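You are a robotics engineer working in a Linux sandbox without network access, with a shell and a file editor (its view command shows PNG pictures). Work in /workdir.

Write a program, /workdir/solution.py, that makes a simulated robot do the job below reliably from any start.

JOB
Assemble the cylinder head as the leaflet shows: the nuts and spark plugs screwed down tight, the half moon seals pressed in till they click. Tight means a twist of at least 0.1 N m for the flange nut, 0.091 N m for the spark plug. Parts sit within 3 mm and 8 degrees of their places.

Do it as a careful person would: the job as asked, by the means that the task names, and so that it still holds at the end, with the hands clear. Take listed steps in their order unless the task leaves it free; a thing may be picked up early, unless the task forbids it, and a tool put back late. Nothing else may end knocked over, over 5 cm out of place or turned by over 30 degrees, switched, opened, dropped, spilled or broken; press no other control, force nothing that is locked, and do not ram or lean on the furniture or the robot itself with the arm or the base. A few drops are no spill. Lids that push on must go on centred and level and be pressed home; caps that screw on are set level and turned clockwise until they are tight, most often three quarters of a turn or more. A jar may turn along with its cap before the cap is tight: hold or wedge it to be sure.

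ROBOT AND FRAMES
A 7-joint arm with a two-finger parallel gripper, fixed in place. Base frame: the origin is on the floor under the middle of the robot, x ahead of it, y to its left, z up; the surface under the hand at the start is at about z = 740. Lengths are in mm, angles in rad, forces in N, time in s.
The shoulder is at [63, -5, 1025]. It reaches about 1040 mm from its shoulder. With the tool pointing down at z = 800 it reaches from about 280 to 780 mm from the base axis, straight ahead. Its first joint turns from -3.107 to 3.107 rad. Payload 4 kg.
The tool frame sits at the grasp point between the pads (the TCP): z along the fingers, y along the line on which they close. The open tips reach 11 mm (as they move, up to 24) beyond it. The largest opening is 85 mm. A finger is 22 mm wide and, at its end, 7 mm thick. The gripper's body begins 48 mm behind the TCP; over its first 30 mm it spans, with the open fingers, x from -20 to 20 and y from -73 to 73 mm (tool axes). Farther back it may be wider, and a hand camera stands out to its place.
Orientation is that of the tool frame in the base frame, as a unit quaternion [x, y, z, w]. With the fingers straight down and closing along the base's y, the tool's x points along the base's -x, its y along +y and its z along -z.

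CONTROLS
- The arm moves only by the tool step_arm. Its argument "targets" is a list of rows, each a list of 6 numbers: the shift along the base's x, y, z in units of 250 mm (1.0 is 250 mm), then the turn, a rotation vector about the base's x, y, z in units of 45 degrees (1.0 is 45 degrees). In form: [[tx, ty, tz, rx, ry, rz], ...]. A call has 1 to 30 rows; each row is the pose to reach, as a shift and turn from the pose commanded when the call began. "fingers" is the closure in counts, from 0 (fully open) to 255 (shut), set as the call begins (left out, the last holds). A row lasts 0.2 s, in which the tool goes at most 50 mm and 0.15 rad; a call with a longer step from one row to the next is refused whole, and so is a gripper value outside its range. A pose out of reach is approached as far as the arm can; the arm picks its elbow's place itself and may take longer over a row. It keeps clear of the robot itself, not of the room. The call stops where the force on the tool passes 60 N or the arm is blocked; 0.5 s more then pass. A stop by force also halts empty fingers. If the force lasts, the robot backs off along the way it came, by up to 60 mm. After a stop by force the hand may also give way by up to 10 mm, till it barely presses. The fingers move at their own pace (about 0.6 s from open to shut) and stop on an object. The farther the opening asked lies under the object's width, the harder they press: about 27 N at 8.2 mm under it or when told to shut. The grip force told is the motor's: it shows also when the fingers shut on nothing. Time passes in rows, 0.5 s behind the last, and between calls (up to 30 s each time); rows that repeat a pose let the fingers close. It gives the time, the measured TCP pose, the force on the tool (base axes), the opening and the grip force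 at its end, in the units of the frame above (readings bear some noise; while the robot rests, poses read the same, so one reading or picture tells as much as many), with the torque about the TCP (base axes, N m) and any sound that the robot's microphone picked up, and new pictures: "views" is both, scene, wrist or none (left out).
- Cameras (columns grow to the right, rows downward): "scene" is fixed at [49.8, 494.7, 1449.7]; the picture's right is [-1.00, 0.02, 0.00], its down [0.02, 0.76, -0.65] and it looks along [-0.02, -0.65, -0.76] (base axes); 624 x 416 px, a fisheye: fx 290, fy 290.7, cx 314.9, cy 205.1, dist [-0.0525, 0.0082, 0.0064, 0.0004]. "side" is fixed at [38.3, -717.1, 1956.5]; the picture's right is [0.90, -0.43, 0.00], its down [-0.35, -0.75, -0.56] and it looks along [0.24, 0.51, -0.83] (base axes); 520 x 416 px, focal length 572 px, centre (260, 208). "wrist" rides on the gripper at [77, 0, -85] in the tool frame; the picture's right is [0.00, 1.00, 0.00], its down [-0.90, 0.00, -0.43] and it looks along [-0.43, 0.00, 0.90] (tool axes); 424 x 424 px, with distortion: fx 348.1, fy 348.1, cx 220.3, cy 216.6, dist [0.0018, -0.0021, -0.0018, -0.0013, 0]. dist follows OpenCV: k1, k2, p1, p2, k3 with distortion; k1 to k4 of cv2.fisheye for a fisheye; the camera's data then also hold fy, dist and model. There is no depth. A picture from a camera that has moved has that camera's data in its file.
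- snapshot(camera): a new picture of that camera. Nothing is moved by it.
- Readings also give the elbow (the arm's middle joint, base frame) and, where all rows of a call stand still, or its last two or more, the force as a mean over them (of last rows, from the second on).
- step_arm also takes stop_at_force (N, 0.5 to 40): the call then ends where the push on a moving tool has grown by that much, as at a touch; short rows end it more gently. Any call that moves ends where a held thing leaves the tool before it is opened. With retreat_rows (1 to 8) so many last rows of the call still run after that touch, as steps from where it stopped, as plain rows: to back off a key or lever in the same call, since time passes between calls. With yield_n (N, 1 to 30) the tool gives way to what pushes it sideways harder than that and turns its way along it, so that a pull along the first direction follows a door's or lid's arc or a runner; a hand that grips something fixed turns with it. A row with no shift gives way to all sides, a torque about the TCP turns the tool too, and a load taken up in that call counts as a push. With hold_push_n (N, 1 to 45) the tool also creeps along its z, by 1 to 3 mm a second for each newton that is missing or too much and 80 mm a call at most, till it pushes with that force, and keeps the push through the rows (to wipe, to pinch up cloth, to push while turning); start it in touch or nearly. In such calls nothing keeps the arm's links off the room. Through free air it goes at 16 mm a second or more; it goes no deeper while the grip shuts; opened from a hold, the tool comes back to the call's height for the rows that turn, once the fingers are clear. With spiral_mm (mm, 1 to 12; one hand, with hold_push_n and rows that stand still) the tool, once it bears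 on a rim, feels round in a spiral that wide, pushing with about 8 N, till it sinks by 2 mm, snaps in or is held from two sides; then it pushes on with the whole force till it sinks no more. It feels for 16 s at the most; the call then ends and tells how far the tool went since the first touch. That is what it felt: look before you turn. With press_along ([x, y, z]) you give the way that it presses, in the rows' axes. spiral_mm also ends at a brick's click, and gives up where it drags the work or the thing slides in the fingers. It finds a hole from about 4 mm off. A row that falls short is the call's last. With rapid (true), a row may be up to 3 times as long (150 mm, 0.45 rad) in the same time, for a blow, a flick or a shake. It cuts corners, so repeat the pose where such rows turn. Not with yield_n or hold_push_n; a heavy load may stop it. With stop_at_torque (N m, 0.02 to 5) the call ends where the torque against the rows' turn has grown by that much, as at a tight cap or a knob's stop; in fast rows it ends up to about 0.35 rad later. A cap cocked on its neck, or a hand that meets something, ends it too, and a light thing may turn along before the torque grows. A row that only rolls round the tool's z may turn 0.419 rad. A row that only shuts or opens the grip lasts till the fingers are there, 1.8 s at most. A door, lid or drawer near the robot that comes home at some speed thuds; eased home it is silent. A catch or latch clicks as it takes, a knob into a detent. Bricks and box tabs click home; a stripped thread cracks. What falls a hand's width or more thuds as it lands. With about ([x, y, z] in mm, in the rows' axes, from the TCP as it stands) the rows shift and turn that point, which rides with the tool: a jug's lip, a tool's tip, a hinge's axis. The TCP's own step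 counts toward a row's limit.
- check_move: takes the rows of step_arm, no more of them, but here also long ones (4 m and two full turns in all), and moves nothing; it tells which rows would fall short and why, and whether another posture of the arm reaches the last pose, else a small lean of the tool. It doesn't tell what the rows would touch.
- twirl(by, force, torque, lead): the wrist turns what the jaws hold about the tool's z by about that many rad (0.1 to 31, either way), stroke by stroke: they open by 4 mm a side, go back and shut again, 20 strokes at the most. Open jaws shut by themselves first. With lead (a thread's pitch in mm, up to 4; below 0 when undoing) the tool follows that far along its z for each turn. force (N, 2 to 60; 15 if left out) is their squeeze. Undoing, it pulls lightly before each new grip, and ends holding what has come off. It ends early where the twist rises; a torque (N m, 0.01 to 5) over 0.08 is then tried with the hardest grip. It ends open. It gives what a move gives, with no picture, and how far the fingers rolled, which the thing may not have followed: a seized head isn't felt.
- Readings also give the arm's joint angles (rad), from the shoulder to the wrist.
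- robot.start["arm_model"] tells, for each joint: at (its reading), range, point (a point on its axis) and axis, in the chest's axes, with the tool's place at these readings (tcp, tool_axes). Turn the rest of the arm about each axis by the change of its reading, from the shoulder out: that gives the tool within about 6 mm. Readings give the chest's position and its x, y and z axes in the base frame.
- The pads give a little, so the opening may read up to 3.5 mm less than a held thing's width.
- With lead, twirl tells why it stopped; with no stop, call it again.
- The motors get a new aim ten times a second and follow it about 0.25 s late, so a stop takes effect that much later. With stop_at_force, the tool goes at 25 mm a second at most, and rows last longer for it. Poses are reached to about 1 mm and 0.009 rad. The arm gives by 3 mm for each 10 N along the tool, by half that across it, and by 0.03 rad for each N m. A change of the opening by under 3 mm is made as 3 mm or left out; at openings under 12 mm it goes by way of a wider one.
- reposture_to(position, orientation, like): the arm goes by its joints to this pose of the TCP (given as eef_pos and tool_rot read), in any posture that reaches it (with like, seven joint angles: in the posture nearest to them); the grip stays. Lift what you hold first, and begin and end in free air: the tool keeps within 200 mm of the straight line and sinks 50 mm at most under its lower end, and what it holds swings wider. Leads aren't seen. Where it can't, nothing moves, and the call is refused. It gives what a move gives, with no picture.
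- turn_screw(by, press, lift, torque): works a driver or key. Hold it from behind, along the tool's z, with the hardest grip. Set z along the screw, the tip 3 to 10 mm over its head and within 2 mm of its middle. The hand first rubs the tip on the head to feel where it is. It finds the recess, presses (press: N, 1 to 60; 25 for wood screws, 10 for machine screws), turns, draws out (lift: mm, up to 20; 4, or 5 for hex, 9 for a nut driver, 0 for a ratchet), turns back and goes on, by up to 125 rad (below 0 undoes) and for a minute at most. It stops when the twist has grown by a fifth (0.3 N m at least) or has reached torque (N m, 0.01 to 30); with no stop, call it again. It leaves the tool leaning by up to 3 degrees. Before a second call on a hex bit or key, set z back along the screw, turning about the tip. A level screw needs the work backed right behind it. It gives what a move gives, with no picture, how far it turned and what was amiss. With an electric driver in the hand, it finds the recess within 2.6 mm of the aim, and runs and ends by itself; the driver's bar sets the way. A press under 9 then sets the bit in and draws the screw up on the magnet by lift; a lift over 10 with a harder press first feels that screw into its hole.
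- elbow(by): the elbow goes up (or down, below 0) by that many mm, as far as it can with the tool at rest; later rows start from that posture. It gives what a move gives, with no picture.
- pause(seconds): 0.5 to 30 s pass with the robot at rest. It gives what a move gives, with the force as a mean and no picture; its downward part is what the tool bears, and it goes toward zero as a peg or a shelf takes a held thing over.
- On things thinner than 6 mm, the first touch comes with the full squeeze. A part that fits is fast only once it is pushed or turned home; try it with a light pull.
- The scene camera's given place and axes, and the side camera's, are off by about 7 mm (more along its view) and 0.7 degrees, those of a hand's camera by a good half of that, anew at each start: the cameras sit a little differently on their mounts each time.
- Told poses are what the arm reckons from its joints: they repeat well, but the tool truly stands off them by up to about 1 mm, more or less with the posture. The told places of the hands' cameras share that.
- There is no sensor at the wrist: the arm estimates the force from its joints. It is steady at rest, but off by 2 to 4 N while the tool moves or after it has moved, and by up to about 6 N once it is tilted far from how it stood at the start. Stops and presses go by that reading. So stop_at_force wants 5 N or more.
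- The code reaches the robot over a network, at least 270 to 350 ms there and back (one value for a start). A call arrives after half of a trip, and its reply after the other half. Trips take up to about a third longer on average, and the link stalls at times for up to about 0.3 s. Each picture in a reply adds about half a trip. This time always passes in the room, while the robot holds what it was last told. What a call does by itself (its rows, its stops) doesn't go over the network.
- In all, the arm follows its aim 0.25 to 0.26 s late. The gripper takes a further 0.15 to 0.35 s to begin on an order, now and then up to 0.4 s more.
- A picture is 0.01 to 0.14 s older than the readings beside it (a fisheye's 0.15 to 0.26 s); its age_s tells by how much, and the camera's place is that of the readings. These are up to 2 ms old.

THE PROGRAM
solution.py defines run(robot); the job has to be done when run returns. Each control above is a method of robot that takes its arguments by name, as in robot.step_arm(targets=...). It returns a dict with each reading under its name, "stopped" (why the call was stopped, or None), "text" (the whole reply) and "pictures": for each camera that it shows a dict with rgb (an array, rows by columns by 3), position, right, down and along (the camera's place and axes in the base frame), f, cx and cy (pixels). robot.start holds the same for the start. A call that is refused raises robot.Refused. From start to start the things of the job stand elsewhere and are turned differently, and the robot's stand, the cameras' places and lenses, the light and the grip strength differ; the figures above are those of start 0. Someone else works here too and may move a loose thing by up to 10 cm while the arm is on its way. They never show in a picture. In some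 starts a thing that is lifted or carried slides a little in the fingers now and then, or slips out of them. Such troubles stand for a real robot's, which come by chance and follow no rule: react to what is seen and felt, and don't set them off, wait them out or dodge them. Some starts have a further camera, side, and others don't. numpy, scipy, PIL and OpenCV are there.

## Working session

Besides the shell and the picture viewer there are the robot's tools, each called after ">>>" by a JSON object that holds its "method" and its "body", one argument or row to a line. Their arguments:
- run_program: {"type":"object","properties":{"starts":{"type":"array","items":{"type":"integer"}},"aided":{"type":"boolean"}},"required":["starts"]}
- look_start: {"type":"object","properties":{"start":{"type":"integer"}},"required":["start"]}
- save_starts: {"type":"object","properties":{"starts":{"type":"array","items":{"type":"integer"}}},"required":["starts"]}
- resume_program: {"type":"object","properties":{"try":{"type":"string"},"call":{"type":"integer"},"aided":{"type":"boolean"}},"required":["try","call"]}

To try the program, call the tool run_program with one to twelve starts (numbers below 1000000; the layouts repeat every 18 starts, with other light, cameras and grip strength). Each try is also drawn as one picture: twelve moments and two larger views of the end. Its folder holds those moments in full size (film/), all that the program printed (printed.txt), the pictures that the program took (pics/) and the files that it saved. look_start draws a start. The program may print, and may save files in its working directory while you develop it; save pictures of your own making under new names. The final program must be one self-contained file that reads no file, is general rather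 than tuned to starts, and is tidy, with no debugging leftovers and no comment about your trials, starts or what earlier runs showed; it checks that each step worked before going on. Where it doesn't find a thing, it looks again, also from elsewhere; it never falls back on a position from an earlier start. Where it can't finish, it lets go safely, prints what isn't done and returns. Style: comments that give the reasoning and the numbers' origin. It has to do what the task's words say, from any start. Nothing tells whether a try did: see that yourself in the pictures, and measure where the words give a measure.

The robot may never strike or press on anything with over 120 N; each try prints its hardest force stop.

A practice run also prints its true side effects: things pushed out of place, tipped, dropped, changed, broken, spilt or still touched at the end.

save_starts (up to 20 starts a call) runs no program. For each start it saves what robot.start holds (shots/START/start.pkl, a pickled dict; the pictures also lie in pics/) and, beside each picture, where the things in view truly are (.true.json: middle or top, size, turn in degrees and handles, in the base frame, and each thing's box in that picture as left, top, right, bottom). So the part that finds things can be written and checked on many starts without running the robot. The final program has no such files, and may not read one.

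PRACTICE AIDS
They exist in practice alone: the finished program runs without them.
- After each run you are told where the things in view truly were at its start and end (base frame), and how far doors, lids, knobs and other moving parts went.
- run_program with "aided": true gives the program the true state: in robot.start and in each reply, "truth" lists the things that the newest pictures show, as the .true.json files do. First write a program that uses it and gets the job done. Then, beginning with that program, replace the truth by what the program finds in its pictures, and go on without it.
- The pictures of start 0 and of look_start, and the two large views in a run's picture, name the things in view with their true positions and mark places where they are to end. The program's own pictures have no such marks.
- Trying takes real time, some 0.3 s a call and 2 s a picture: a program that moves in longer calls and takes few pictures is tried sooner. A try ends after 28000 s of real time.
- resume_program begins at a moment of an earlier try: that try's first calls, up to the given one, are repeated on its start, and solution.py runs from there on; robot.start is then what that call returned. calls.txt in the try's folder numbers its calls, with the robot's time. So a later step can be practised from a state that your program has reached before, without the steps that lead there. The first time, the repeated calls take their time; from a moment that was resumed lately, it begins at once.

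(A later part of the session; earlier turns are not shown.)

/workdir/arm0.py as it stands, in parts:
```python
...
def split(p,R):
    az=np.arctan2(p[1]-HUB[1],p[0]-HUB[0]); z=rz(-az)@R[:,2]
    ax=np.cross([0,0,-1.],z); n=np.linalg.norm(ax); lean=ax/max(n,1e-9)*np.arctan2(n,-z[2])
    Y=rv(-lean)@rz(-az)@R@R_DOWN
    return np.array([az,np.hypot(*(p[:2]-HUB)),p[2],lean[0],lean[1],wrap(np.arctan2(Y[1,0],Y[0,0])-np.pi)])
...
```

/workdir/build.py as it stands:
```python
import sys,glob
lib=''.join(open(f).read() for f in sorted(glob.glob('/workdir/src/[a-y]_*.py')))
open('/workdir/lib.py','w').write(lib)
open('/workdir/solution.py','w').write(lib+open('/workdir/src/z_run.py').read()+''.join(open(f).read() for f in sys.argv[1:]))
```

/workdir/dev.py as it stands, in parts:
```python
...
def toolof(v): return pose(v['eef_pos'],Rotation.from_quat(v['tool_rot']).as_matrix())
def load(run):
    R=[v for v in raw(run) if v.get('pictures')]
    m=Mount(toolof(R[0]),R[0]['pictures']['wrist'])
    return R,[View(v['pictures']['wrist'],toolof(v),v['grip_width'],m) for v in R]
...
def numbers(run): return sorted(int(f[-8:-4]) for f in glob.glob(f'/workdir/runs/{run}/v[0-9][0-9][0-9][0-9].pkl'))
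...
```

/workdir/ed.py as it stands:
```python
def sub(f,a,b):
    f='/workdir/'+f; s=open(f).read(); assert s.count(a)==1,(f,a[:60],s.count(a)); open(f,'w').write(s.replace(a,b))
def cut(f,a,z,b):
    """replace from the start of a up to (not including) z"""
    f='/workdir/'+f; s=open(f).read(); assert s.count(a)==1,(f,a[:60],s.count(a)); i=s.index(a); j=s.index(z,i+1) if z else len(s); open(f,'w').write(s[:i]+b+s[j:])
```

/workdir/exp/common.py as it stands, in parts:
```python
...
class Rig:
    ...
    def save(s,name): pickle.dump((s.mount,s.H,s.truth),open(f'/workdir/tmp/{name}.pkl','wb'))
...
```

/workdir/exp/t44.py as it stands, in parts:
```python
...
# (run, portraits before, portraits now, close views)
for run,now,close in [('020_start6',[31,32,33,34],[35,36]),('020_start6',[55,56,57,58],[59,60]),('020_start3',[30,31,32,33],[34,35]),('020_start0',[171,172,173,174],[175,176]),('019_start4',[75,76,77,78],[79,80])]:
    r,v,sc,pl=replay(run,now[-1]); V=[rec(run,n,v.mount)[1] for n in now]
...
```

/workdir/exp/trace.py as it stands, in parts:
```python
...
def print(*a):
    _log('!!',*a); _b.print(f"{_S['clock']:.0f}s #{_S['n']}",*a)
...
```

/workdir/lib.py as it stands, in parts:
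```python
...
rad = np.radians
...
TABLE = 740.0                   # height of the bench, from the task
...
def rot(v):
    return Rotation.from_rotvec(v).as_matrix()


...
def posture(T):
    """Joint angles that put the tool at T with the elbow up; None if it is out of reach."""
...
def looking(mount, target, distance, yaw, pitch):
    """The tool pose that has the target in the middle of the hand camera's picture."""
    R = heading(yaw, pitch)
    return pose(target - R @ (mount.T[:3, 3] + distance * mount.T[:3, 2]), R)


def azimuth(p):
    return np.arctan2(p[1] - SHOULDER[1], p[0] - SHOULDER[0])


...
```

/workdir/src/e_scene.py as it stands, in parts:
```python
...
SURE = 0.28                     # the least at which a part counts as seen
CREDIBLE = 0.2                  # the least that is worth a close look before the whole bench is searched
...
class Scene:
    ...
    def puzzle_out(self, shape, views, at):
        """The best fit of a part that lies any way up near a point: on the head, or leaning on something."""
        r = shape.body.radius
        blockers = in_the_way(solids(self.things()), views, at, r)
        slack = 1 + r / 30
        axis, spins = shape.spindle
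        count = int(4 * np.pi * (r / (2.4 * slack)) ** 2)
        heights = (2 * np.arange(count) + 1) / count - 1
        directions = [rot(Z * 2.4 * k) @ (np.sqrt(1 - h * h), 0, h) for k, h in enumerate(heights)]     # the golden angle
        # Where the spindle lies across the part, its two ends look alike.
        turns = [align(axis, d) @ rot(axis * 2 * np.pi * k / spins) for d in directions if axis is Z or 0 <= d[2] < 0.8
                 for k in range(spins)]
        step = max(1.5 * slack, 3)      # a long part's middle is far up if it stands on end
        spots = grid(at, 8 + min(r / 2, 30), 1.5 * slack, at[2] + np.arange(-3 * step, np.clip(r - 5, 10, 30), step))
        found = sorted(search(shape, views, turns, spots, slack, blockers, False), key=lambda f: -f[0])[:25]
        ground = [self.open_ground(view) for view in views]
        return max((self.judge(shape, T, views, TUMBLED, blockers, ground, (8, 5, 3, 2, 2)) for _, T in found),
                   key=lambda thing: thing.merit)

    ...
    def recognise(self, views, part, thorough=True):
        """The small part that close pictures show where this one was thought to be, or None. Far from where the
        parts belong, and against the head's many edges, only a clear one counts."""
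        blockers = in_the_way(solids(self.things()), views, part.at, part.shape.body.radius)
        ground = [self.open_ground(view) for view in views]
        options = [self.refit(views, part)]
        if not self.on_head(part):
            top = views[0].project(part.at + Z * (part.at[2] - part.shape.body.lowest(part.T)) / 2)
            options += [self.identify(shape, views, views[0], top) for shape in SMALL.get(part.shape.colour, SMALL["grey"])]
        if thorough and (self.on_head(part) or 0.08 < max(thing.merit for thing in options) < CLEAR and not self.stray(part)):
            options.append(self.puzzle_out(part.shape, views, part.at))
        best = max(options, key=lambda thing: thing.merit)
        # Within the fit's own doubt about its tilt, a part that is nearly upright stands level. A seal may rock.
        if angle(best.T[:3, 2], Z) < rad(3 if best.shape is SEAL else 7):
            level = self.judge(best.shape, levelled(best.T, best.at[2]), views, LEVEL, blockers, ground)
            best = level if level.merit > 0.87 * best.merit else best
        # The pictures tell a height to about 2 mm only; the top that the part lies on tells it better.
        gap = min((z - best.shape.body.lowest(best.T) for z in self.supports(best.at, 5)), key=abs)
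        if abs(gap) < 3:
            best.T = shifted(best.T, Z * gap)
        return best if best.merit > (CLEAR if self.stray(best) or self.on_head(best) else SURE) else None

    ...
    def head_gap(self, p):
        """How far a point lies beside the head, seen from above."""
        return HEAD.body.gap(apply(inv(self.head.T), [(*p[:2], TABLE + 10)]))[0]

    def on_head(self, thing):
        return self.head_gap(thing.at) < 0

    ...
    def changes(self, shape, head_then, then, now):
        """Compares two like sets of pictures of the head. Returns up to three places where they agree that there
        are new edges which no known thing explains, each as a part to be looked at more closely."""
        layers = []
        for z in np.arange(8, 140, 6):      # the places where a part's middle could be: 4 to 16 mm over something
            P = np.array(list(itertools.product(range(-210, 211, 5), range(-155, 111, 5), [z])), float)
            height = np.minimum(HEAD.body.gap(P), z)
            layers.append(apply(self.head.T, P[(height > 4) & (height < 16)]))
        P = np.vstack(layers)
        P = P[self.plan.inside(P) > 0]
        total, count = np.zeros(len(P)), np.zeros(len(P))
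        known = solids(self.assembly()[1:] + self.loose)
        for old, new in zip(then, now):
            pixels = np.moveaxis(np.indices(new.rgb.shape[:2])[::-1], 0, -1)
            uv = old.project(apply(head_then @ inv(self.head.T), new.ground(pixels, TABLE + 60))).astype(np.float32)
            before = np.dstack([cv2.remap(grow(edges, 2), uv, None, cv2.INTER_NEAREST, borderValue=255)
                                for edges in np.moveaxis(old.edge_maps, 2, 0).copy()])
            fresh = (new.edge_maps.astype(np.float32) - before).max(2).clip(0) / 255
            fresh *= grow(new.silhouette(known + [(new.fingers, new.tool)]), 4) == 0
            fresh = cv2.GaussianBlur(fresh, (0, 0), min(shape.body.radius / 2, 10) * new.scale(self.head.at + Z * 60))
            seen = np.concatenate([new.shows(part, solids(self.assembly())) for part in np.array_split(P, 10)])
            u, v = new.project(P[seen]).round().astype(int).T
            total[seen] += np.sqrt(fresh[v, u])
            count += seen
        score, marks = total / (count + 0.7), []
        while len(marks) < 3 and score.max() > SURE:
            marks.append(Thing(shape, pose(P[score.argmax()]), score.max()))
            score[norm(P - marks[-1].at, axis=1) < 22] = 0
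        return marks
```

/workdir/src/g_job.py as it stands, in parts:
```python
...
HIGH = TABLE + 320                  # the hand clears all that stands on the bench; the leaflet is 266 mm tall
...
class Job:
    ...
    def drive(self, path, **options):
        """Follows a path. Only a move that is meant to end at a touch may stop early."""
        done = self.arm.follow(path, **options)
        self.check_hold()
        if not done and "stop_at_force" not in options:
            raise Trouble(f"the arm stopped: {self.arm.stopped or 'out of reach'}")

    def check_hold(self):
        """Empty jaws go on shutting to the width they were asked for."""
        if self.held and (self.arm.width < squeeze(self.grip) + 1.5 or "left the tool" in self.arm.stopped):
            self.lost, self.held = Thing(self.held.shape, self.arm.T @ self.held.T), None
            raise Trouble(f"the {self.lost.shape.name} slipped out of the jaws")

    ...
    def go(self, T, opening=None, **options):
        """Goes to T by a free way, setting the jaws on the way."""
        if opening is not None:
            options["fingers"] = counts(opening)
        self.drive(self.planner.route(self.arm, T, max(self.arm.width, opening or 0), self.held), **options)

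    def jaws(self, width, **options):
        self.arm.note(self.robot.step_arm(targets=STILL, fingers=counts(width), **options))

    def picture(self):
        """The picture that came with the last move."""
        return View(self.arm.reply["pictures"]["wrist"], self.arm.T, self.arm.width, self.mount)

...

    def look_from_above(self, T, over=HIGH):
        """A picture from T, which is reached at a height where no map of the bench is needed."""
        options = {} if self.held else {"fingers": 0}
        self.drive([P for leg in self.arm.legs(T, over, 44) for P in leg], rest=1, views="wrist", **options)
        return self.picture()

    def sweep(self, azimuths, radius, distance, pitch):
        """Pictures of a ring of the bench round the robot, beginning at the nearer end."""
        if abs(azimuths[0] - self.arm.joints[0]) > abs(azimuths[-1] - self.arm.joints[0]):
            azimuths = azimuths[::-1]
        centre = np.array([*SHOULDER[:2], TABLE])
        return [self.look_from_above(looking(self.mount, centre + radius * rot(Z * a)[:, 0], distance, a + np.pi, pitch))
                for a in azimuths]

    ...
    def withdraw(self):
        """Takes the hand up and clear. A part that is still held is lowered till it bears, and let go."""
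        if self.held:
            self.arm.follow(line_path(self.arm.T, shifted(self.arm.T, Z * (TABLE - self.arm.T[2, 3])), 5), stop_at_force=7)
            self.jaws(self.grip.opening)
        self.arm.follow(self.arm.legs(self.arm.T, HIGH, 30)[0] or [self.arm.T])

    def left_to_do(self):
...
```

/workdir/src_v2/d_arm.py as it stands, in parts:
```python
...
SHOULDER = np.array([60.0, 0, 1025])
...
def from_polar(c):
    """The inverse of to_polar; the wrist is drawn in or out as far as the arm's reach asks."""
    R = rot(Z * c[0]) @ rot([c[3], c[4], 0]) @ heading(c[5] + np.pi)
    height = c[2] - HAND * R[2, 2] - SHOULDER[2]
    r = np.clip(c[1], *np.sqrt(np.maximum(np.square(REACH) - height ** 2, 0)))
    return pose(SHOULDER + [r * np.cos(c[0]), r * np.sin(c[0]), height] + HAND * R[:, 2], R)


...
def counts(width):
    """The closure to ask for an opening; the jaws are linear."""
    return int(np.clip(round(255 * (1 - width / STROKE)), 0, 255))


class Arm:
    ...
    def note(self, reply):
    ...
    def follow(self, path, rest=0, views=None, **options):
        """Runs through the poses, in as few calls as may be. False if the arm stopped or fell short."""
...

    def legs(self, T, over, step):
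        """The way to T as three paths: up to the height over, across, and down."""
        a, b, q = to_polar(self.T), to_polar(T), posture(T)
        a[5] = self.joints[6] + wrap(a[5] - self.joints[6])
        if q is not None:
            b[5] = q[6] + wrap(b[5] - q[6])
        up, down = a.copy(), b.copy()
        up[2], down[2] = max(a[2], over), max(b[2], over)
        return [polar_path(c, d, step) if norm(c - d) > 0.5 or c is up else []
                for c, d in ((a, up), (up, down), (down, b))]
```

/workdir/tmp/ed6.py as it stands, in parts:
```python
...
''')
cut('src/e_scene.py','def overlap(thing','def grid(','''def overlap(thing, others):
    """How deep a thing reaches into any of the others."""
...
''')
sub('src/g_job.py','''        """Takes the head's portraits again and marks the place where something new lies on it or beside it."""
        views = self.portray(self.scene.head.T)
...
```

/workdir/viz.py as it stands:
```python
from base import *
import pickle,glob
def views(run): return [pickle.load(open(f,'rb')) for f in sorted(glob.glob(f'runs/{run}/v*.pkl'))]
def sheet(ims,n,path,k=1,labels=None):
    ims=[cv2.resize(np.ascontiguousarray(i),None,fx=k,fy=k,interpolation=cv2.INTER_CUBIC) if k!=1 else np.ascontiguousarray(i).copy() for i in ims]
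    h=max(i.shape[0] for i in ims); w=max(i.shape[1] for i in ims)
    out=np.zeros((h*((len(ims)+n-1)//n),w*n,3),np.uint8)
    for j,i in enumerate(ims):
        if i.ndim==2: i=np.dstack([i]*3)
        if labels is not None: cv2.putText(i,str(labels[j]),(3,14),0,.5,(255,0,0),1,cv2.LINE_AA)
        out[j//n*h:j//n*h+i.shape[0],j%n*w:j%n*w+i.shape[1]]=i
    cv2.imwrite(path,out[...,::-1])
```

```bash
cd /workdir && cat > tmp/ed9.py <<'EOF'
from ed import *
sub('src/e_scene.py','while len(marks) < 3 and score.max() > SURE:','while len(marks) < 3 and score.max() > CREDIBLE:')
sub('src/e_scene.py','np.clip(r - 5, 10, 30), step))','np.clip(r - 5, 20, 30), step))')
sub('src/e_scene.py','''        if thorough and (self.on_head(part) or 0.08''','''        if thorough and (self.head_gap(part.at) < 20 or 0.08''')
s=open('exp/t44.py').read().replace("for run,now,close in [","for run,now,close in [('021_start14',[143,144,145,146],[147,148]),")
open('exp/t44.py','w').write(s)
EOF
./py tmp/ed9.py; python build.py; ./py exp/t44.py; cat start0/pics/000_scene.json; for s in 1 4 6 14; do python -c "
import pickle;d=pickle.load(open('shots/$s/start.pkl','rb'));print(d['pictures']['scene']['position'],d['eef_pos'],list(d['pictures']))"; done
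```

```text
021_start14 143 true [150. -18. 110.] 0 [(array([160., -25.,  92.]), np.float64(0.29)), (array([140., -20., 104.]), np.float64(0.25)), (array([160., -25.,  68.]), np.float64(0.25))]
     [150.74 -17.82 111.01   0.18  -0.48  42.72] tilt 0.0 0.64
         direct
020_start6 31 true [-118.    0.   87.] 0 [(array([-95.,   5., 104.]), np.float64(0.42)), (array([-125.,   10.,   80.]), np.float64(0.4)), (array([-105.,   -5.,   86.]), np.float64(0.39))]
     [-91.85  -7.52 113.54  58.46 -56.43  24.25] tilt 73.0 0.3
     [-119.55   -0.01   87.92    0.23    0.93   15.45] tilt 1.0 0.58
         direct
020_start6 55 true [-101.    1.   83.] 59 [(array([-115.,    5.,   86.]), np.float64(0.47)), (array([-95.,   5., 104.]), np.float64(0.46)), (array([-135.,   15.,   80.]), np.float64(0.46))]
     [-101.62    0.45   83.26   59.79   -8.55   95.69] tilt 60.0 0.52
         ('restage', array([-108.28,   -3.26,  103.43, -171.45,   -0.01,    5.69]))
020_start3 30 true [-105.    2.   83.] 56 [(array([-110.,    5.,   80.]), np.float64(0.47)), (array([-95.,   5.,  98.]), np.float64(0.46)), (array([-90.,  20.,  80.]), np.float64(0.35))]
     [-103.99    1.25   82.16  -49.95  -30.56    7.29] tilt 56.0 0.6
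         ('restage', array([-106.98,    1.15,  102.05,  179.98,   -0.01, -178.4 ]))
020_start0 171 true [103.   1.  82.] 127 [(array([ 95.,   0., 104.]), np.float64(0.47)), (array([105.,  10.,  86.]), np.float64(0.46)), (array([90., -5., 80.]), np.float64(0.41))]
     [100.55  -1.03  95.87  59.06 -36.71 -62.74] tilt 66.0 0.36
     [ 102.19    2.29   82.69   34.75  -43.2  -114.59] tilt 53.0 0.65
         ('restage', array([105.18,   2.47,  98.58, 180.  ,   0.  ,   3.39]))
019_start4 75 true [ 60. -86.  92.] 0 [(array([ 60., -85.,  80.]), np.float64(0.4)), (array([ 75., -95.,  62.]), np.float64(0.29)), (array([ 40., -95.,  80.]), np.float64(0.28))]
     [ 60.05 -86.31  91.49  -0.07  -0.26 -34.61] tilt 0.0 0.62
         direct
{"position": [49.8, 494.7, 1449.7], "right": [-0.9997, 0.0243, 0.0], "down": [0.0186, 0.7636, -0.6454], "along": [-0.0157, -0.6452, -0.7639], "f": 290.0, "cx": 314.9, "cy": 205.1, "fy": 290.7, "dist": [-0.0525, 0.0082, 0.0064, 0.0004], "model": "fisheye", "age_s": 0.209}[ 404.5 -647.4 1449.7] [206.4, -314.5, 1105.9] ['scene', 'wrist', 'side']
[ 217.6 -648.  1448.3] [121.0, -443.5, 1047.6] ['scene', 'wrist', 'side']
[ 398.3  494.  1450.7] [543.2, 8.6, 1008.5] ['scene', 'wrist', 'side']
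[ 400.1  649.5 1447.8] [417.0, 194.1, 1064.9] ['scene', 'wrist', 'side']
```

View /workdir/start0/pics/000_side.png

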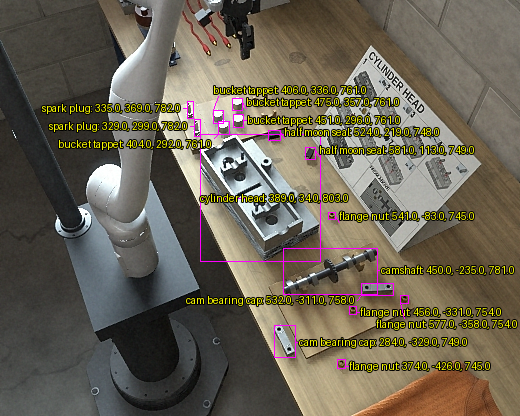

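```bash
cd /workdir && cat > exp/t46.py <<'EOF'
import pickle,numpy as np
from PIL import Image
ims=[]
for s in (14,1,4,6):
    d=pickle.load(open(f'shots/{s}/start.pkl','rb')); ims.append(np.hstack([d['pictures']['side']['rgb'],d['pictures']['scene']['rgb'][:,100:500]]))
Image.fromarray(np.vstack([np.hstack(ims[:2]),np.hstack(ims[2:])])).save('tmp/a.png')
for s in range(18):
    d=pickle.load(open(f'shots/{s}/start.pkl','rb')); print(s,d['pictures']['scene']['position'],d['chest position'])
EOF
./py exp/t46.py; grep -l "robot's body" runs/*/log.txt; ./py -c "
from dev import *
for n in (170,):
    r=pickle.load(open(f'runs/021_start14/v{n:04d}.pkl','rb')); print(r['text'])
"
```

```text
0 [  49.8  494.7 1449.7] [-0.3, 0.1, 1024.8]
1 [ 404.5 -647.4 1449.7] [0.0, -0.1, 1024.7]
2 [  54.9  501.8 1289.6] [0.1, -0.1, 1024.7]
3 [ 394.5 -645.3 1452.1] [0.0, -0.1, 1024.7]
4 [ 217.6 -648.  1448.3] [0.1, 0.1, 1024.9]
5 [  46.6  646.2 1449.5] [0.1, 0.1, 1024.7]
6 [ 398.3  494.  1450.7] [0.2, -0.1, 1024.8]
7 [ 403.9 -498.6 1448.9] [-0.0, 0.1, 1025.0]
8 [ 222.5  500.7 1288.2] [-0.1, 0.0, 1024.8]
9 [ 401.9  494.4 1290.3] [-0.1, -0.1, 1024.8]
10 [ 225.1  494.6 1452.6] [0.1, 0.1, 1024.7]
11 [ 222.7  496.  1289.4] [0.1, 0.0, 1024.7]
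12 [ 395.3 -496.9 1450.1] [0.0, -0.1, 1024.7]
13 [  46.5  645.3 1450.2] [0.1, 0.1, 1024.8]
14 [ 400.1  649.5 1447.8] [-0.1, 0.1, 1024.9]
15 [  48.8  643.3 1291.4] [-0.0, -0.1, 1024.8]
16 [ 224.7  498.  1449.6] [0.1, 0.1, 1024.9]
17 [ 225.4 -498.6 1450. ] [0.0, 0.1, 1024.9]
runs/021_start14/log.txt
clock: 639.5
eef_pos: [76.9, 431.8, 1059.8]
tool_rot: [0.721, 0.692, 0.024, -0.021]
ft_force: [0.8, -0.7, 0.6]
ft_torque: [0.13, 0.16, 0.05]
grip_width: 85.2
gripper_force: 0.1
joint angles: [-1.602, -0.251, -3.056, 1.524, -0.024, 1.304, 0.079]
elbow: [45.1, 105.9, 1431.8]
out of reach, approached as far as the arm can: row 7 (row 7: the arm would meet the robot's body; short by 14.0 mm and 0.035 rad)
joints allow a turn about the tool's z of: [0.0, -2.967]
chest position: [-0.1, 0.1, 1024.9]
chest axes: [[1.0, 0.0001, 0.0], [-0.0001, 1.0, 0.0], [0.0, 0.0, 1.0]]
```

View /workdir/tmp/a.png

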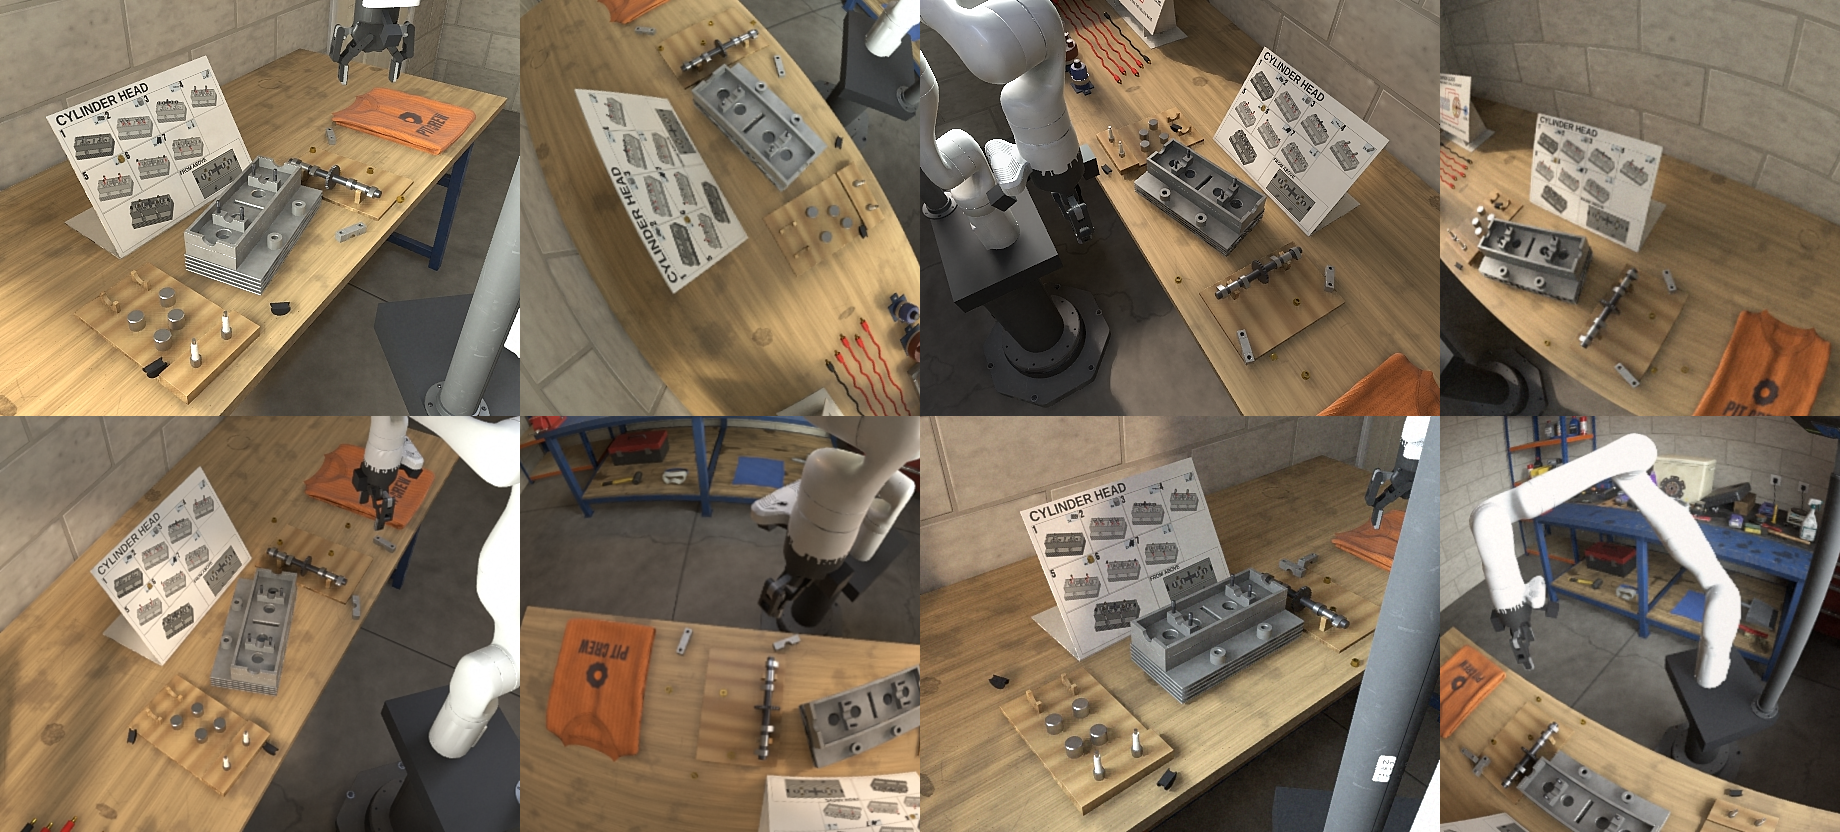

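```bash
cd /workdir && cat > exp/t47.py <<'EOF'
from dev import *
import sys
for run in sorted(glob.glob('runs/01[4789]_*')+glob.glob('runs/02*')):
    run=run[5:]; ns=numbers(run)
    if not ns: continue
    Q=np.array([pickle.load(open(f'runs/{run}/v{n:04d}.pkl','rb'))['joint angles'] for n in ns])
    print(run,'max|q3|',abs(Q[:,2]).max().round(2),'at',ns[abs(Q[:,2]).argmax()],'min q2',Q[:,1].min().round(2),'n>1:',(abs(Q[:,2])>1).sum(),len(ns))
run='021_start14'
for n in numbers(run):
    if n>138:
        r=pickle.load(open(f'runs/{run}/v{n:04d}.pkl','rb')); print(n,r['tag'][:30],np.array(r['joint angles']),np.array(r['elbow']).round(),posture(toolof(r)))
EOF
./py exp/t47.py
```

```text
014_start1 max|q3| 1.16 at 146 min q2 -0.14 n>1: 10 150
014_start16 max|q3| 0.94 at 2 min q2 0.16 n>1: 0 87
014_start2 max|q3| 1.36 at 6 min q2 0.16 n>1: 4 132
014_start4 max|q3| 1.55 at 149 min q2 -0.13 n>1: 25 111
014_start6 max|q3| 1.44 at 57 min q2 0.16 n>1: 41 176
014_start7 max|q3| 2.01 at 610 min q2 -0.02 n>1: 1520 1629
017_start10 max|q3| 1.44 at 7 min q2 0.16 n>1: 18 156
017_start11 max|q3| 1.31 at 6 min q2 0.16 n>1: 2 148
017_start12 max|q3| 1.4 at 6 min q2 0.16 n>1: 4 148
017_start15 max|q3| 1.14 at 6 min q2 0.16 n>1: 1 148
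017_start17 max|q3| 1.48 at 27 min q2 -0.18 n>1: 16 156
017_start8 max|q3| 1.3 at 6 min q2 -0.15 n>1: 2 85
018_start10 max|q3| 1.72 at 423 min q2 -0.14 n>1: 78 301
018_start17 max|q3| 2.0 at 406 min q2 -0.34 n>1: 57 302
018_start2 max|q3| 1.39 at 365 min q2 -0.16 n>1: 6 266
018_start5 max|q3| 1.89 at 482 min q2 -0.44 n>1: 215 738
019_start1 max|q3| 1.14 at 6 min q2 0.16 n>1: 2 55
019_start4 max|q3| 1.26 at 6 min q2 -0.12 n>1: 5 100
019_start7 max|q3| 1.1 at 6 min q2 -0.01 n>1: 3 41
019_start9 max|q3| 1.48 at 28 min q2 0.02 n>1: 14 57
020_start0 max|q3| 1.77 at 72 min q2 -0.28 n>1: 34 168
020_start13 max|q3| 1.64 at 143 min q2 0.02 n>1: 38 105
020_start3 max|q3| 2.09 at 413 min q2 -0.08 n>1: 39 230
020_start6 max|q3| 1.42 at 62 min q2 -0.23 n>1: 59 300
021_start0 max|q3| 1.44 at 6 min q2 -0.15 n>1: 15 111
021_start14 max|q3| 3.06 at 170 min q2 -0.82 n>1: 13 115
021_start3 max|q3| 1.28 at 6 min q2 -0.08 n>1: 4 123
021_start6 max|q3| 1.52 at 93 min q2 -0.18 n>1: 29 148
139 go<look<measure_head [ 0.68  0.75 -0.49  1.16  0.53  1.4   1.08] [ 285.  174. 1335.] [0.92 0.7  0.   1.17 0.21 1.33 1.29]
140 go<look<search_near [ 0.64  0.85 -0.23  0.8   0.17  1.51 -0.02] [ 317.  183. 1303.] [ 0.72  0.84  0.    0.81 -0.    1.5   0.07]
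141 go<look<search_near [ 0.73  0.57  0.24  1.32 -0.13  1.26 -1.8 ] [ 235.  150. 1377.] [ 0.6   0.57  0.    1.31  0.    1.26 -1.91]
143 look_from_above<portray<search [ 0.7   0.64 -0.75  1.27  0.42  1.39  1.22] [ 253.  154. 1365.] [ 1.11  0.53  0.    1.29 -0.    1.33  1.54]
144 look_from_above<portray<search [ 0.8   0.32 -0.35  1.67  0.23  0.87 -0.34] [ 156.   90. 1425.] [ 1.06  0.3   0.    1.68  0.06  0.86 -0.2 ]
145 look_from_above<portray<search [ 0.72  0.92 -0.27  0.62  0.22  1.77  0.04] [ 315.  214. 1283.] [0.79 0.9  0.   0.63 0.02 1.76 0.12]
146 look_from_above<portray<search [ 0.74  0.54  0.09  1.26 -0.04  1.34 -1.51] [ 224.  144. 1385.] [ 0.7   0.55  0.    1.25  0.01  1.34 -1.55]
147 go<look<look_closely [ 0.47  0.7  -0.25  1.29  0.18  1.18 -0.21] [ 303.  117. 1348.] [ 0.6   0.68  0.    1.29  0.01  1.17 -0.09]
148 go<look<look_closely [ 0.49  0.78 -0.52  1.24  0.56  1.32  1.02] [ 322.  133. 1326.] [0.75 0.72 0.   1.25 0.21 1.23 1.26]
149 go<look<look_closely [ 1.32  0.78 -0.48  1.33  0.38  1.13 -0.27] [ 139.  282. 1327.] [ 1.57  0.72  0.    1.34  0.01  1.09 -0.01]
150 go<look<look_closely [ 1.29  0.73 -0.19  1.38 -0.09  1.06 -1.38] [ 144.  267. 1339.] [ 1.39  0.72  0.    1.38 -0.23  1.08 -1.28]
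151 go<look<look_closely [ 1.16  0.66 -0.2   1.52 -0.1   1.02 -1.26] [ 167.  234. 1358.] [ 1.28  0.65  0.    1.53 -0.24  1.04 -1.15]
152 go<look<look_closely [ 1.17  0.68 -0.52  1.53  0.38  1.03 -0.22] [ 169.  239. 1353.] [1.48 0.62 0.   1.54 0.01 0.98 0.08]
153 go<look<look_closely [ 0.48  0.55 -0.52  1.98  0.61  0.86  0.7 ] [ 254.   95. 1386.] [0.86 0.48 0.   2.   0.28 0.75 1.02]
154 go<look<look_closely [ 0.44  0.46 -0.22  2.01  0.15  0.69 -0.23] [ 230.   74. 1403.] [ 0.61  0.44  0.    2.02 -0.    0.68 -0.08]
155 go<look<look_closely [ 0.22  0.99 -0.02  0.93  0.09  0.97 -0.27] [ 404.   72. 1256.] [ 0.23  0.99  0.    0.94  0.07  0.97 -0.26]
156 go<look<look_closely [ 0.29  1.26 -0.27  0.35  0.46  1.52  1.71] [ 445.  107. 1155.] [0.33 1.25 0.   0.35 0.2  1.5  1.76]
157 go<look<look_closely [ 1.11  0.55 -0.27  1.91  0.21  0.71 -0.45] [ 162.  193. 1385.] [ 1.3   0.53  0.    1.92  0.    0.7  -0.25]
158 go<look<look_closely [ 0.75  0.69 -0.84  1.92  0.68  0.84  1.19] [ 259.  175. 1352.] [ 1.31  0.52  0.    1.95 -0.01  0.68  1.84]
159 go<look<look_closely [ 1.39  0.93 -0.41  1.11  0.35  1.17 -0.21] [ 128.  330. 1277.] [ 1.57  0.89  0.    1.12  0.    1.14 -0.  ]
160 go<look<look_closely [ 1.58  0.73  0.15  1.5  -0.32  0.76 -2.31] [  64.  282. 1337.] [ 1.49  0.73  0.    1.5  -0.17  0.74 -2.43]
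163 go<look<measure_head [-1.18 -0.2  -2.09  1.89 -0.24  1.04  0.36] [  11.   78. 1436.] [ 1.14  0.1   0.    1.91 -0.01  1.    0.05]
165 go<look<measure_head [-2.21 -0.77 -2.54  1.08 -0.41  1.41  0.11] [ 221.  248. 1324.] [ 0.71  0.72  0.    1.09 -0.    1.34 -0.18]
166 go<look<measure_head [-2.15 -0.67 -2.63  1.23 -0.33  1.31  2.13] [ 192.  230. 1352.] [ 0.76  0.63  0.    1.25 -0.    1.26  1.86]
167 look_from_above<sweep<search_b [-2.5  -0.54 -1.85  1.58 -0.56  1.36  0.58] [ 228.  143. 1383.] [-0.12  0.28  0.    1.61 -0.    1.19  0.01]
168 look_from_above<sweep<search_b [-1.96 -0.49 -1.94  1.59 -0.5   1.32  0.53] [ 124.  194. 1393.] [ 0.45  0.27  0.    1.61 -0.    1.18  0.  ]
169 look_from_above<sweep<search_b [-1.56 -0.38 -2.24  1.59 -0.33  1.25  0.37] [  43.  161. 1413.] [ 1.    0.27  0.    1.61 -0.    1.18  0.  ]
170 look_from_above<sweep<search_b [-1.6  -0.25 -3.06  1.52 -0.02  1.3   0.08] [  45.  106. 1432.] [ 1.53  0.25  0.    1.52  0.    1.3  -0.  ]
172 go<look<measure_head [-2.   -0.75 -2.59  1.15 -0.16  1.33  1.59] [ 164.  270. 1331.] [0.92 0.7  0.   1.17 0.21 1.33 1.3 ]
173 go<look<measure_head [-2.11 -0.82 -2.33  1.07 -0.56  1.46  0.36] [ 205.  275. 1309.] [ 0.72  0.72  0.    1.09  0.01  1.34 -0.02]
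```

```bash
cd /workdir && cat > tmp/ed10.py <<'EOF'
from ed import *
sub('src/g_job.py','''            options["fingers"] = counts(opening)
        self.drive(self.planner.route''','''            options["fingers"] = counts(opening)
        self.unwind()
        self.drive(self.planner.route''')
sub('src/g_job.py','''    def jaws(self, width''','''    def unwind(self):
        """The arm places its elbow itself, and with the upper arm upright the first and third joints can wind up
        against each other. Well before one meets its end, the arm takes its usual posture again, high up."""
        if abs(self.arm.joints[2]) > 1.7:
            self.arm.rise(HIGH + 50)
            T = from_polar([np.clip(azimuth(self.arm.T[:3, 3]), -1, 1), 500, HIGH + 50, 0, 0, 0])
            if self.arm.T[2, 3] > HIGH - 20:
                self.arm.note(self.robot.reposture_to(position=T[:3, 3].tolist(), like=posture(T).tolist(),
                                                      orientation=Rotation.from_matrix(T[:3, :3]).as_quat().tolist()))
            self.check_hold()

    def jaws(self, width''')
cut('src/g_job.py','    def look_from_above(','    def sweep(','''    def look_from_above(self, T, over=HIGH):
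        """A picture from T, or from as near to it as the arm gets, by a way so high that no map is needed."""
        options = {} if self.held else {"fingers": 0}
        self.unwind()
        path = [P for leg in self.arm.legs(T, over, 44) for P in leg]
        if not self.arm.follow(path, rest=1, views="wrist", **options):
            self.check_hold()
            self.arm.follow([self.arm.T], views="wrist")
        self.check_hold()
        return self.picture()

''')
sub('src/g_job.py','''        if abs(azimuths[0] - self.arm.joints[0]) > abs(azimuths[-1] - self.arm.joints[0]):
            azimuths = azimuths[::-1]
''','''        if radius < 450:        # further round, the folded arm would meet the cameras' mast
            azimuths = azimuths - max(0, azimuths.max() - np.pi / 2) - min(0, azimuths.min() + np.pi / 2)
        if azimuth(self.arm.T[:3, 3]) * (azimuths[-1] - azimuths[0]) > azimuths.mean() * (azimuths[-1] - azimuths[0]):
            azimuths = azimuths[::-1]
''')
sub('src/g_job.py','''        self.arm.follow(self.arm.legs(self.arm.T, HIGH, 30)[0] or [self.arm.T])
''','''        self.arm.rise(HIGH)
''')
sub('src/d_arm.py','''    def legs(self, T''','''    def rise(self, z):
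        self.follow(self.legs(self.T, z, 30)[0] or [self.T])

    def legs(self, T''')
EOF
./py tmp/ed10.py; cat > exp/wind.py <<'EOF'
def _asm(self):
    c=np.array([*SHOULDER[:2],TABLE])
    def at(a,r=360,p=-20):
        self.look_from_above(looking(self.mount,c+r*rot(Z*rad(a))[:,0],400,rad(a)+np.pi,rad(p)))
        print(a,r,p,self.arm.joints,self.arm.T[:3,3].round(),[l[:140] for l in self.arm.reply['text'].split('\n') if 'reach' in l])
    for a,r,p in [(60,600,-20),(90,360,-4),(120,360,-4),(90,360,-20),(120,360,-20),(0,360,-20),(-60,600,-20),(-90,360,-4),(-120,360,-4),(-90,360,-20),(-120,360,-20),(0,360,-4),(110,620,-35),(110,620,-15),(-110,620,-35),(-110,620,-15)]: at(a,r,p)
Job.assemble=_asm
EOF
python build.py exp/trace.py exp/wind.py
```

```text
(no output)
```

>>> {"method": "run_program", "body": {
  "starts": [14,4]
}}

```text
start 14: the program ran to its end; ended at 52 s after 17 calls; force stops 0; side effects: none; picture: runs/022_start14/film.png
truly, at the start (base frame, mm): cylinder head middle [380.0, 401.0, 803.0], turned -34.0 degrees; bucket tappet middle [115.0, 594.0, 761.0], turned -47.0 degrees; bucket tappet middle [156.0, 572.0, 761.0], turned 118.0 degrees; bucket tappet middle [162.0, 639.0, 761.0], turned -47.0 degrees; bucket tappet middle [210.0, 588.0, 761.0], turned -47.0 degrees; camshaft middle [526.0, 210.0, 781.0], turned 45.0 degrees; cam bearing cap middle [361.0, 211.0, 749.0], turned 22.0 degrees; cam bearing cap middle [784.0, 147.0, 749.0], turned 85.0 degrees; flange nut middle [587.0, 178.0, 754.0], turned -45.0 degrees; flange nut middle [706.0, 215.0, 754.0], turned 48.0 degrees; flange nut middle [462.0, 64.0, 749.0], turned 66.0 degrees; flange nut middle [585.0, 98.0, 754.0], turned 170.0 degrees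; spark plug middle [60.0, 542.0, 782.0], turned -47.0 degrees; spark plug middle [108.0, 492.0, 782.0], turned -47.0 degrees; half moon seal middle [61.0, 605.0, 758.0], turned -147.0 degrees; half moon seal middle [167.0, 393.0, 749.0], turned 177.0 degrees
truly, at the end (base frame, mm): cylinder head middle [380.0, 401.0, 803.0], turned -34.0 degrees; bucket tappet middle [115.0, 594.0, 761.0], turned -47.0 degrees; bucket tappet middle [156.0, 572.0, 761.0], turned 118.0 degrees; bucket tappet middle [162.0, 639.0, 761.0], turned -47.0 degrees; bucket tappet middle [210.0, 588.0, 761.0], turned -47.0 degrees; camshaft middle [526.0, 210.0, 781.0], turned 45.0 degrees; cam bearing cap middle [361.0, 211.0, 749.0], turned 22.0 degrees; cam bearing cap middle [784.0, 147.0, 749.0], turned 85.0 degrees; flange nut middle [706.0, 215.0, 754.0], turned 48.0 degrees; flange nut middle [462.0, 64.0, 749.0], turned 66.0 degrees; flange nut middle [585.0, 98.0, 754.0], turned 170.0 degrees; spark plug middle [60.0, 542.0, 782.0], turned -47.0 degrees; spark plug middle [108.0, 492.0, 782.0], turned -47.0 degrees; half moon seal middle [61.0, 605.0, 758.0], turned -147.0 degrees; half moon seal middle [167.0, 393.0, 749.0], turned 177.0 degrees; red plug middle [-21.0, 851.0, 748.0], turned 45.0 degrees
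4s #1 60 600 -20 [ 0.88  0.47 -0.26  1.37  0.16  0.97 -0.12] [ 357.  515. 1032.] []
8s #2 90 360 -4 [ 1.21  0.32 -0.49  1.6   0.17  1.2  -0.16] [  59.  434. 1023.] []
11s #3 120 360 -4 [ 1.4   0.46 -1.04  1.59  0.43  1.26 -0.4 ] [-158.  377. 1023.] []
14s #4 90 360 -20 [ 0.6  -0.13 -0.84  2.04 -0.19  0.85  0.23] [  60.  354. 1032.] []
18s #6 120 360 -20 [ 1.11 -0.17 -0.58  2.   -0.17  0.94  0.2 ] [ -27.  334. 1060.] []
22s #7 0 360 -20 [ 0.25 -0.11  0.23  2.07  0.04  0.83 -0.05] [ 414.    0. 1032.] []
26s #8 -60 600 -20 [-0.6   0.51  0.74  1.4  -0.46  1.03  0.34] [ 357. -514. 1032.] []
29s #9 -90 360 -4 [-0.87  0.37  0.98  1.64 -0.34  1.24  0.34] [  61. -434. 1023.] []
32s #10 -120 360 -4 [-1.32  0.41  1.12  1.64 -0.41  1.26  0.41] [-157. -377. 1022.] []
35s #11 -90 360 -20 [-0.66 -0.17  0.78  2.08  0.22  0.85 -0.23] [  62. -355. 1032.] []
37s #12 -120 360 -20 [-0.91 -0.25  0.97  2.09  0.35  0.88 -0.37] [-117. -306. 1033.] []
43s #13 0 360 -4 [-0.03  0.28 -0.04  1.61  0.01  1.18 -0.01] [ 496.    0. 1022.] []
48s #14 110 620 -35 [ 1.29  0.31 -0.8   1.87  0.59  0.49 -0.52] [-126.  505. 1021.] []
51s #15 110 620 -15 [ 1.65  0.7  -0.6   1.03  0.44  1.26 -0.25] [-159.  602. 1032.] []
51s #15 Not finished: row 2 steps farther than a row can; nothing moved. Still to fit: 4 x tappet, 1 x camshaft, 2 x bearing cap, 4 x flange nut, 2 x half moon seal, 2 x spark plug.
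52s #16 end

start 4: the program ran to its end; ended at 1 s after 2 calls; force stops 0; side effects: none; picture: runs/022_start4/film.png
truly, at the start (base frame, mm): cylinder head middle [410.0, -382.0, 803.0], turned 64.0 degrees; bucket tappet middle [600.0, -146.0, 761.0], turned -71.0 degrees; bucket tappet middle [555.0, -161.0, 761.0], turned -141.0 degrees; bucket tappet middle [647.0, -193.0, 761.0], turned 86.0 degrees; bucket tappet middle [595.0, -212.0, 761.0], turned -141.0 degrees; camshaft middle [223.0, -555.0, 781.0], turned -45.0 degrees; cam bearing cap middle [131.0, -407.0, 749.0], turned 161.0 degrees; cam bearing cap middle [-33.0, -604.0, 749.0], turned -147.0 degrees; flange nut middle [129.0, -607.0, 754.0], turned -30.0 degrees; flange nut middle [257.0, -687.0, 754.0], turned -1.0 degrees; flange nut middle [245.0, -790.0, 745.0], turned 83.0 degrees; flange nut middle [40.0, -709.0, 745.0], turned 69.0 degrees; spark plug middle [562.0, -59.0, 782.0], turned -141.0 degrees; spark plug middle [508.0, -103.0, 782.0], turned -141.0 degrees; half moon seal middle [458.0, -79.0, 749.0], turned -139.0 degrees; half moon seal middle [750.0, -193.0, 750.0], turned 153.0 degrees
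truly, at the end (base frame, mm): cylinder head middle [410.0, -382.0, 803.0], turned 64.0 degrees; bucket tappet middle [600.0, -146.0, 761.0], turned -71.0 degrees; bucket tappet middle [555.0, -161.0, 761.0], turned -141.0 degrees; bucket tappet middle [647.0, -193.0, 761.0], turned 86.0 degrees; bucket tappet middle [595.0, -212.0, 761.0], turned -141.0 degrees; camshaft middle [223.0, -555.0, 781.0], turned -45.0 degrees; cam bearing cap middle [131.0, -407.0, 749.0], turned 161.0 degrees; cam bearing cap middle [-33.0, -604.0, 749.0], turned -147.0 degrees; flange nut middle [129.0, -607.0, 754.0], turned -30.0 degrees; flange nut middle [257.0, -687.0, 754.0], turned -1.0 degrees; flange nut middle [245.0, -790.0, 745.0], turned 83.0 degrees; flange nut middle [40.0, -709.0, 745.0], turned 69.0 degrees; spark plug middle [562.0, -59.0, 782.0], turned -141.0 degrees; spark plug middle [508.0, -103.0, 782.0], turned -141.0 degrees; half moon seal middle [458.0, -79.0, 749.0], turned -139.0 degrees; half moon seal middle [750.0, -193.0, 750.0], turned 153.0 degrees
0s #0 Not finished: row 2 steps farther than a row can; nothing moved. Still to fit: 4 x tappet, 1 x camshaft, 2 x bearing cap, 4 x flange nut, 2 x half moon seal, 2 x spark plug.
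1s #1 end
```

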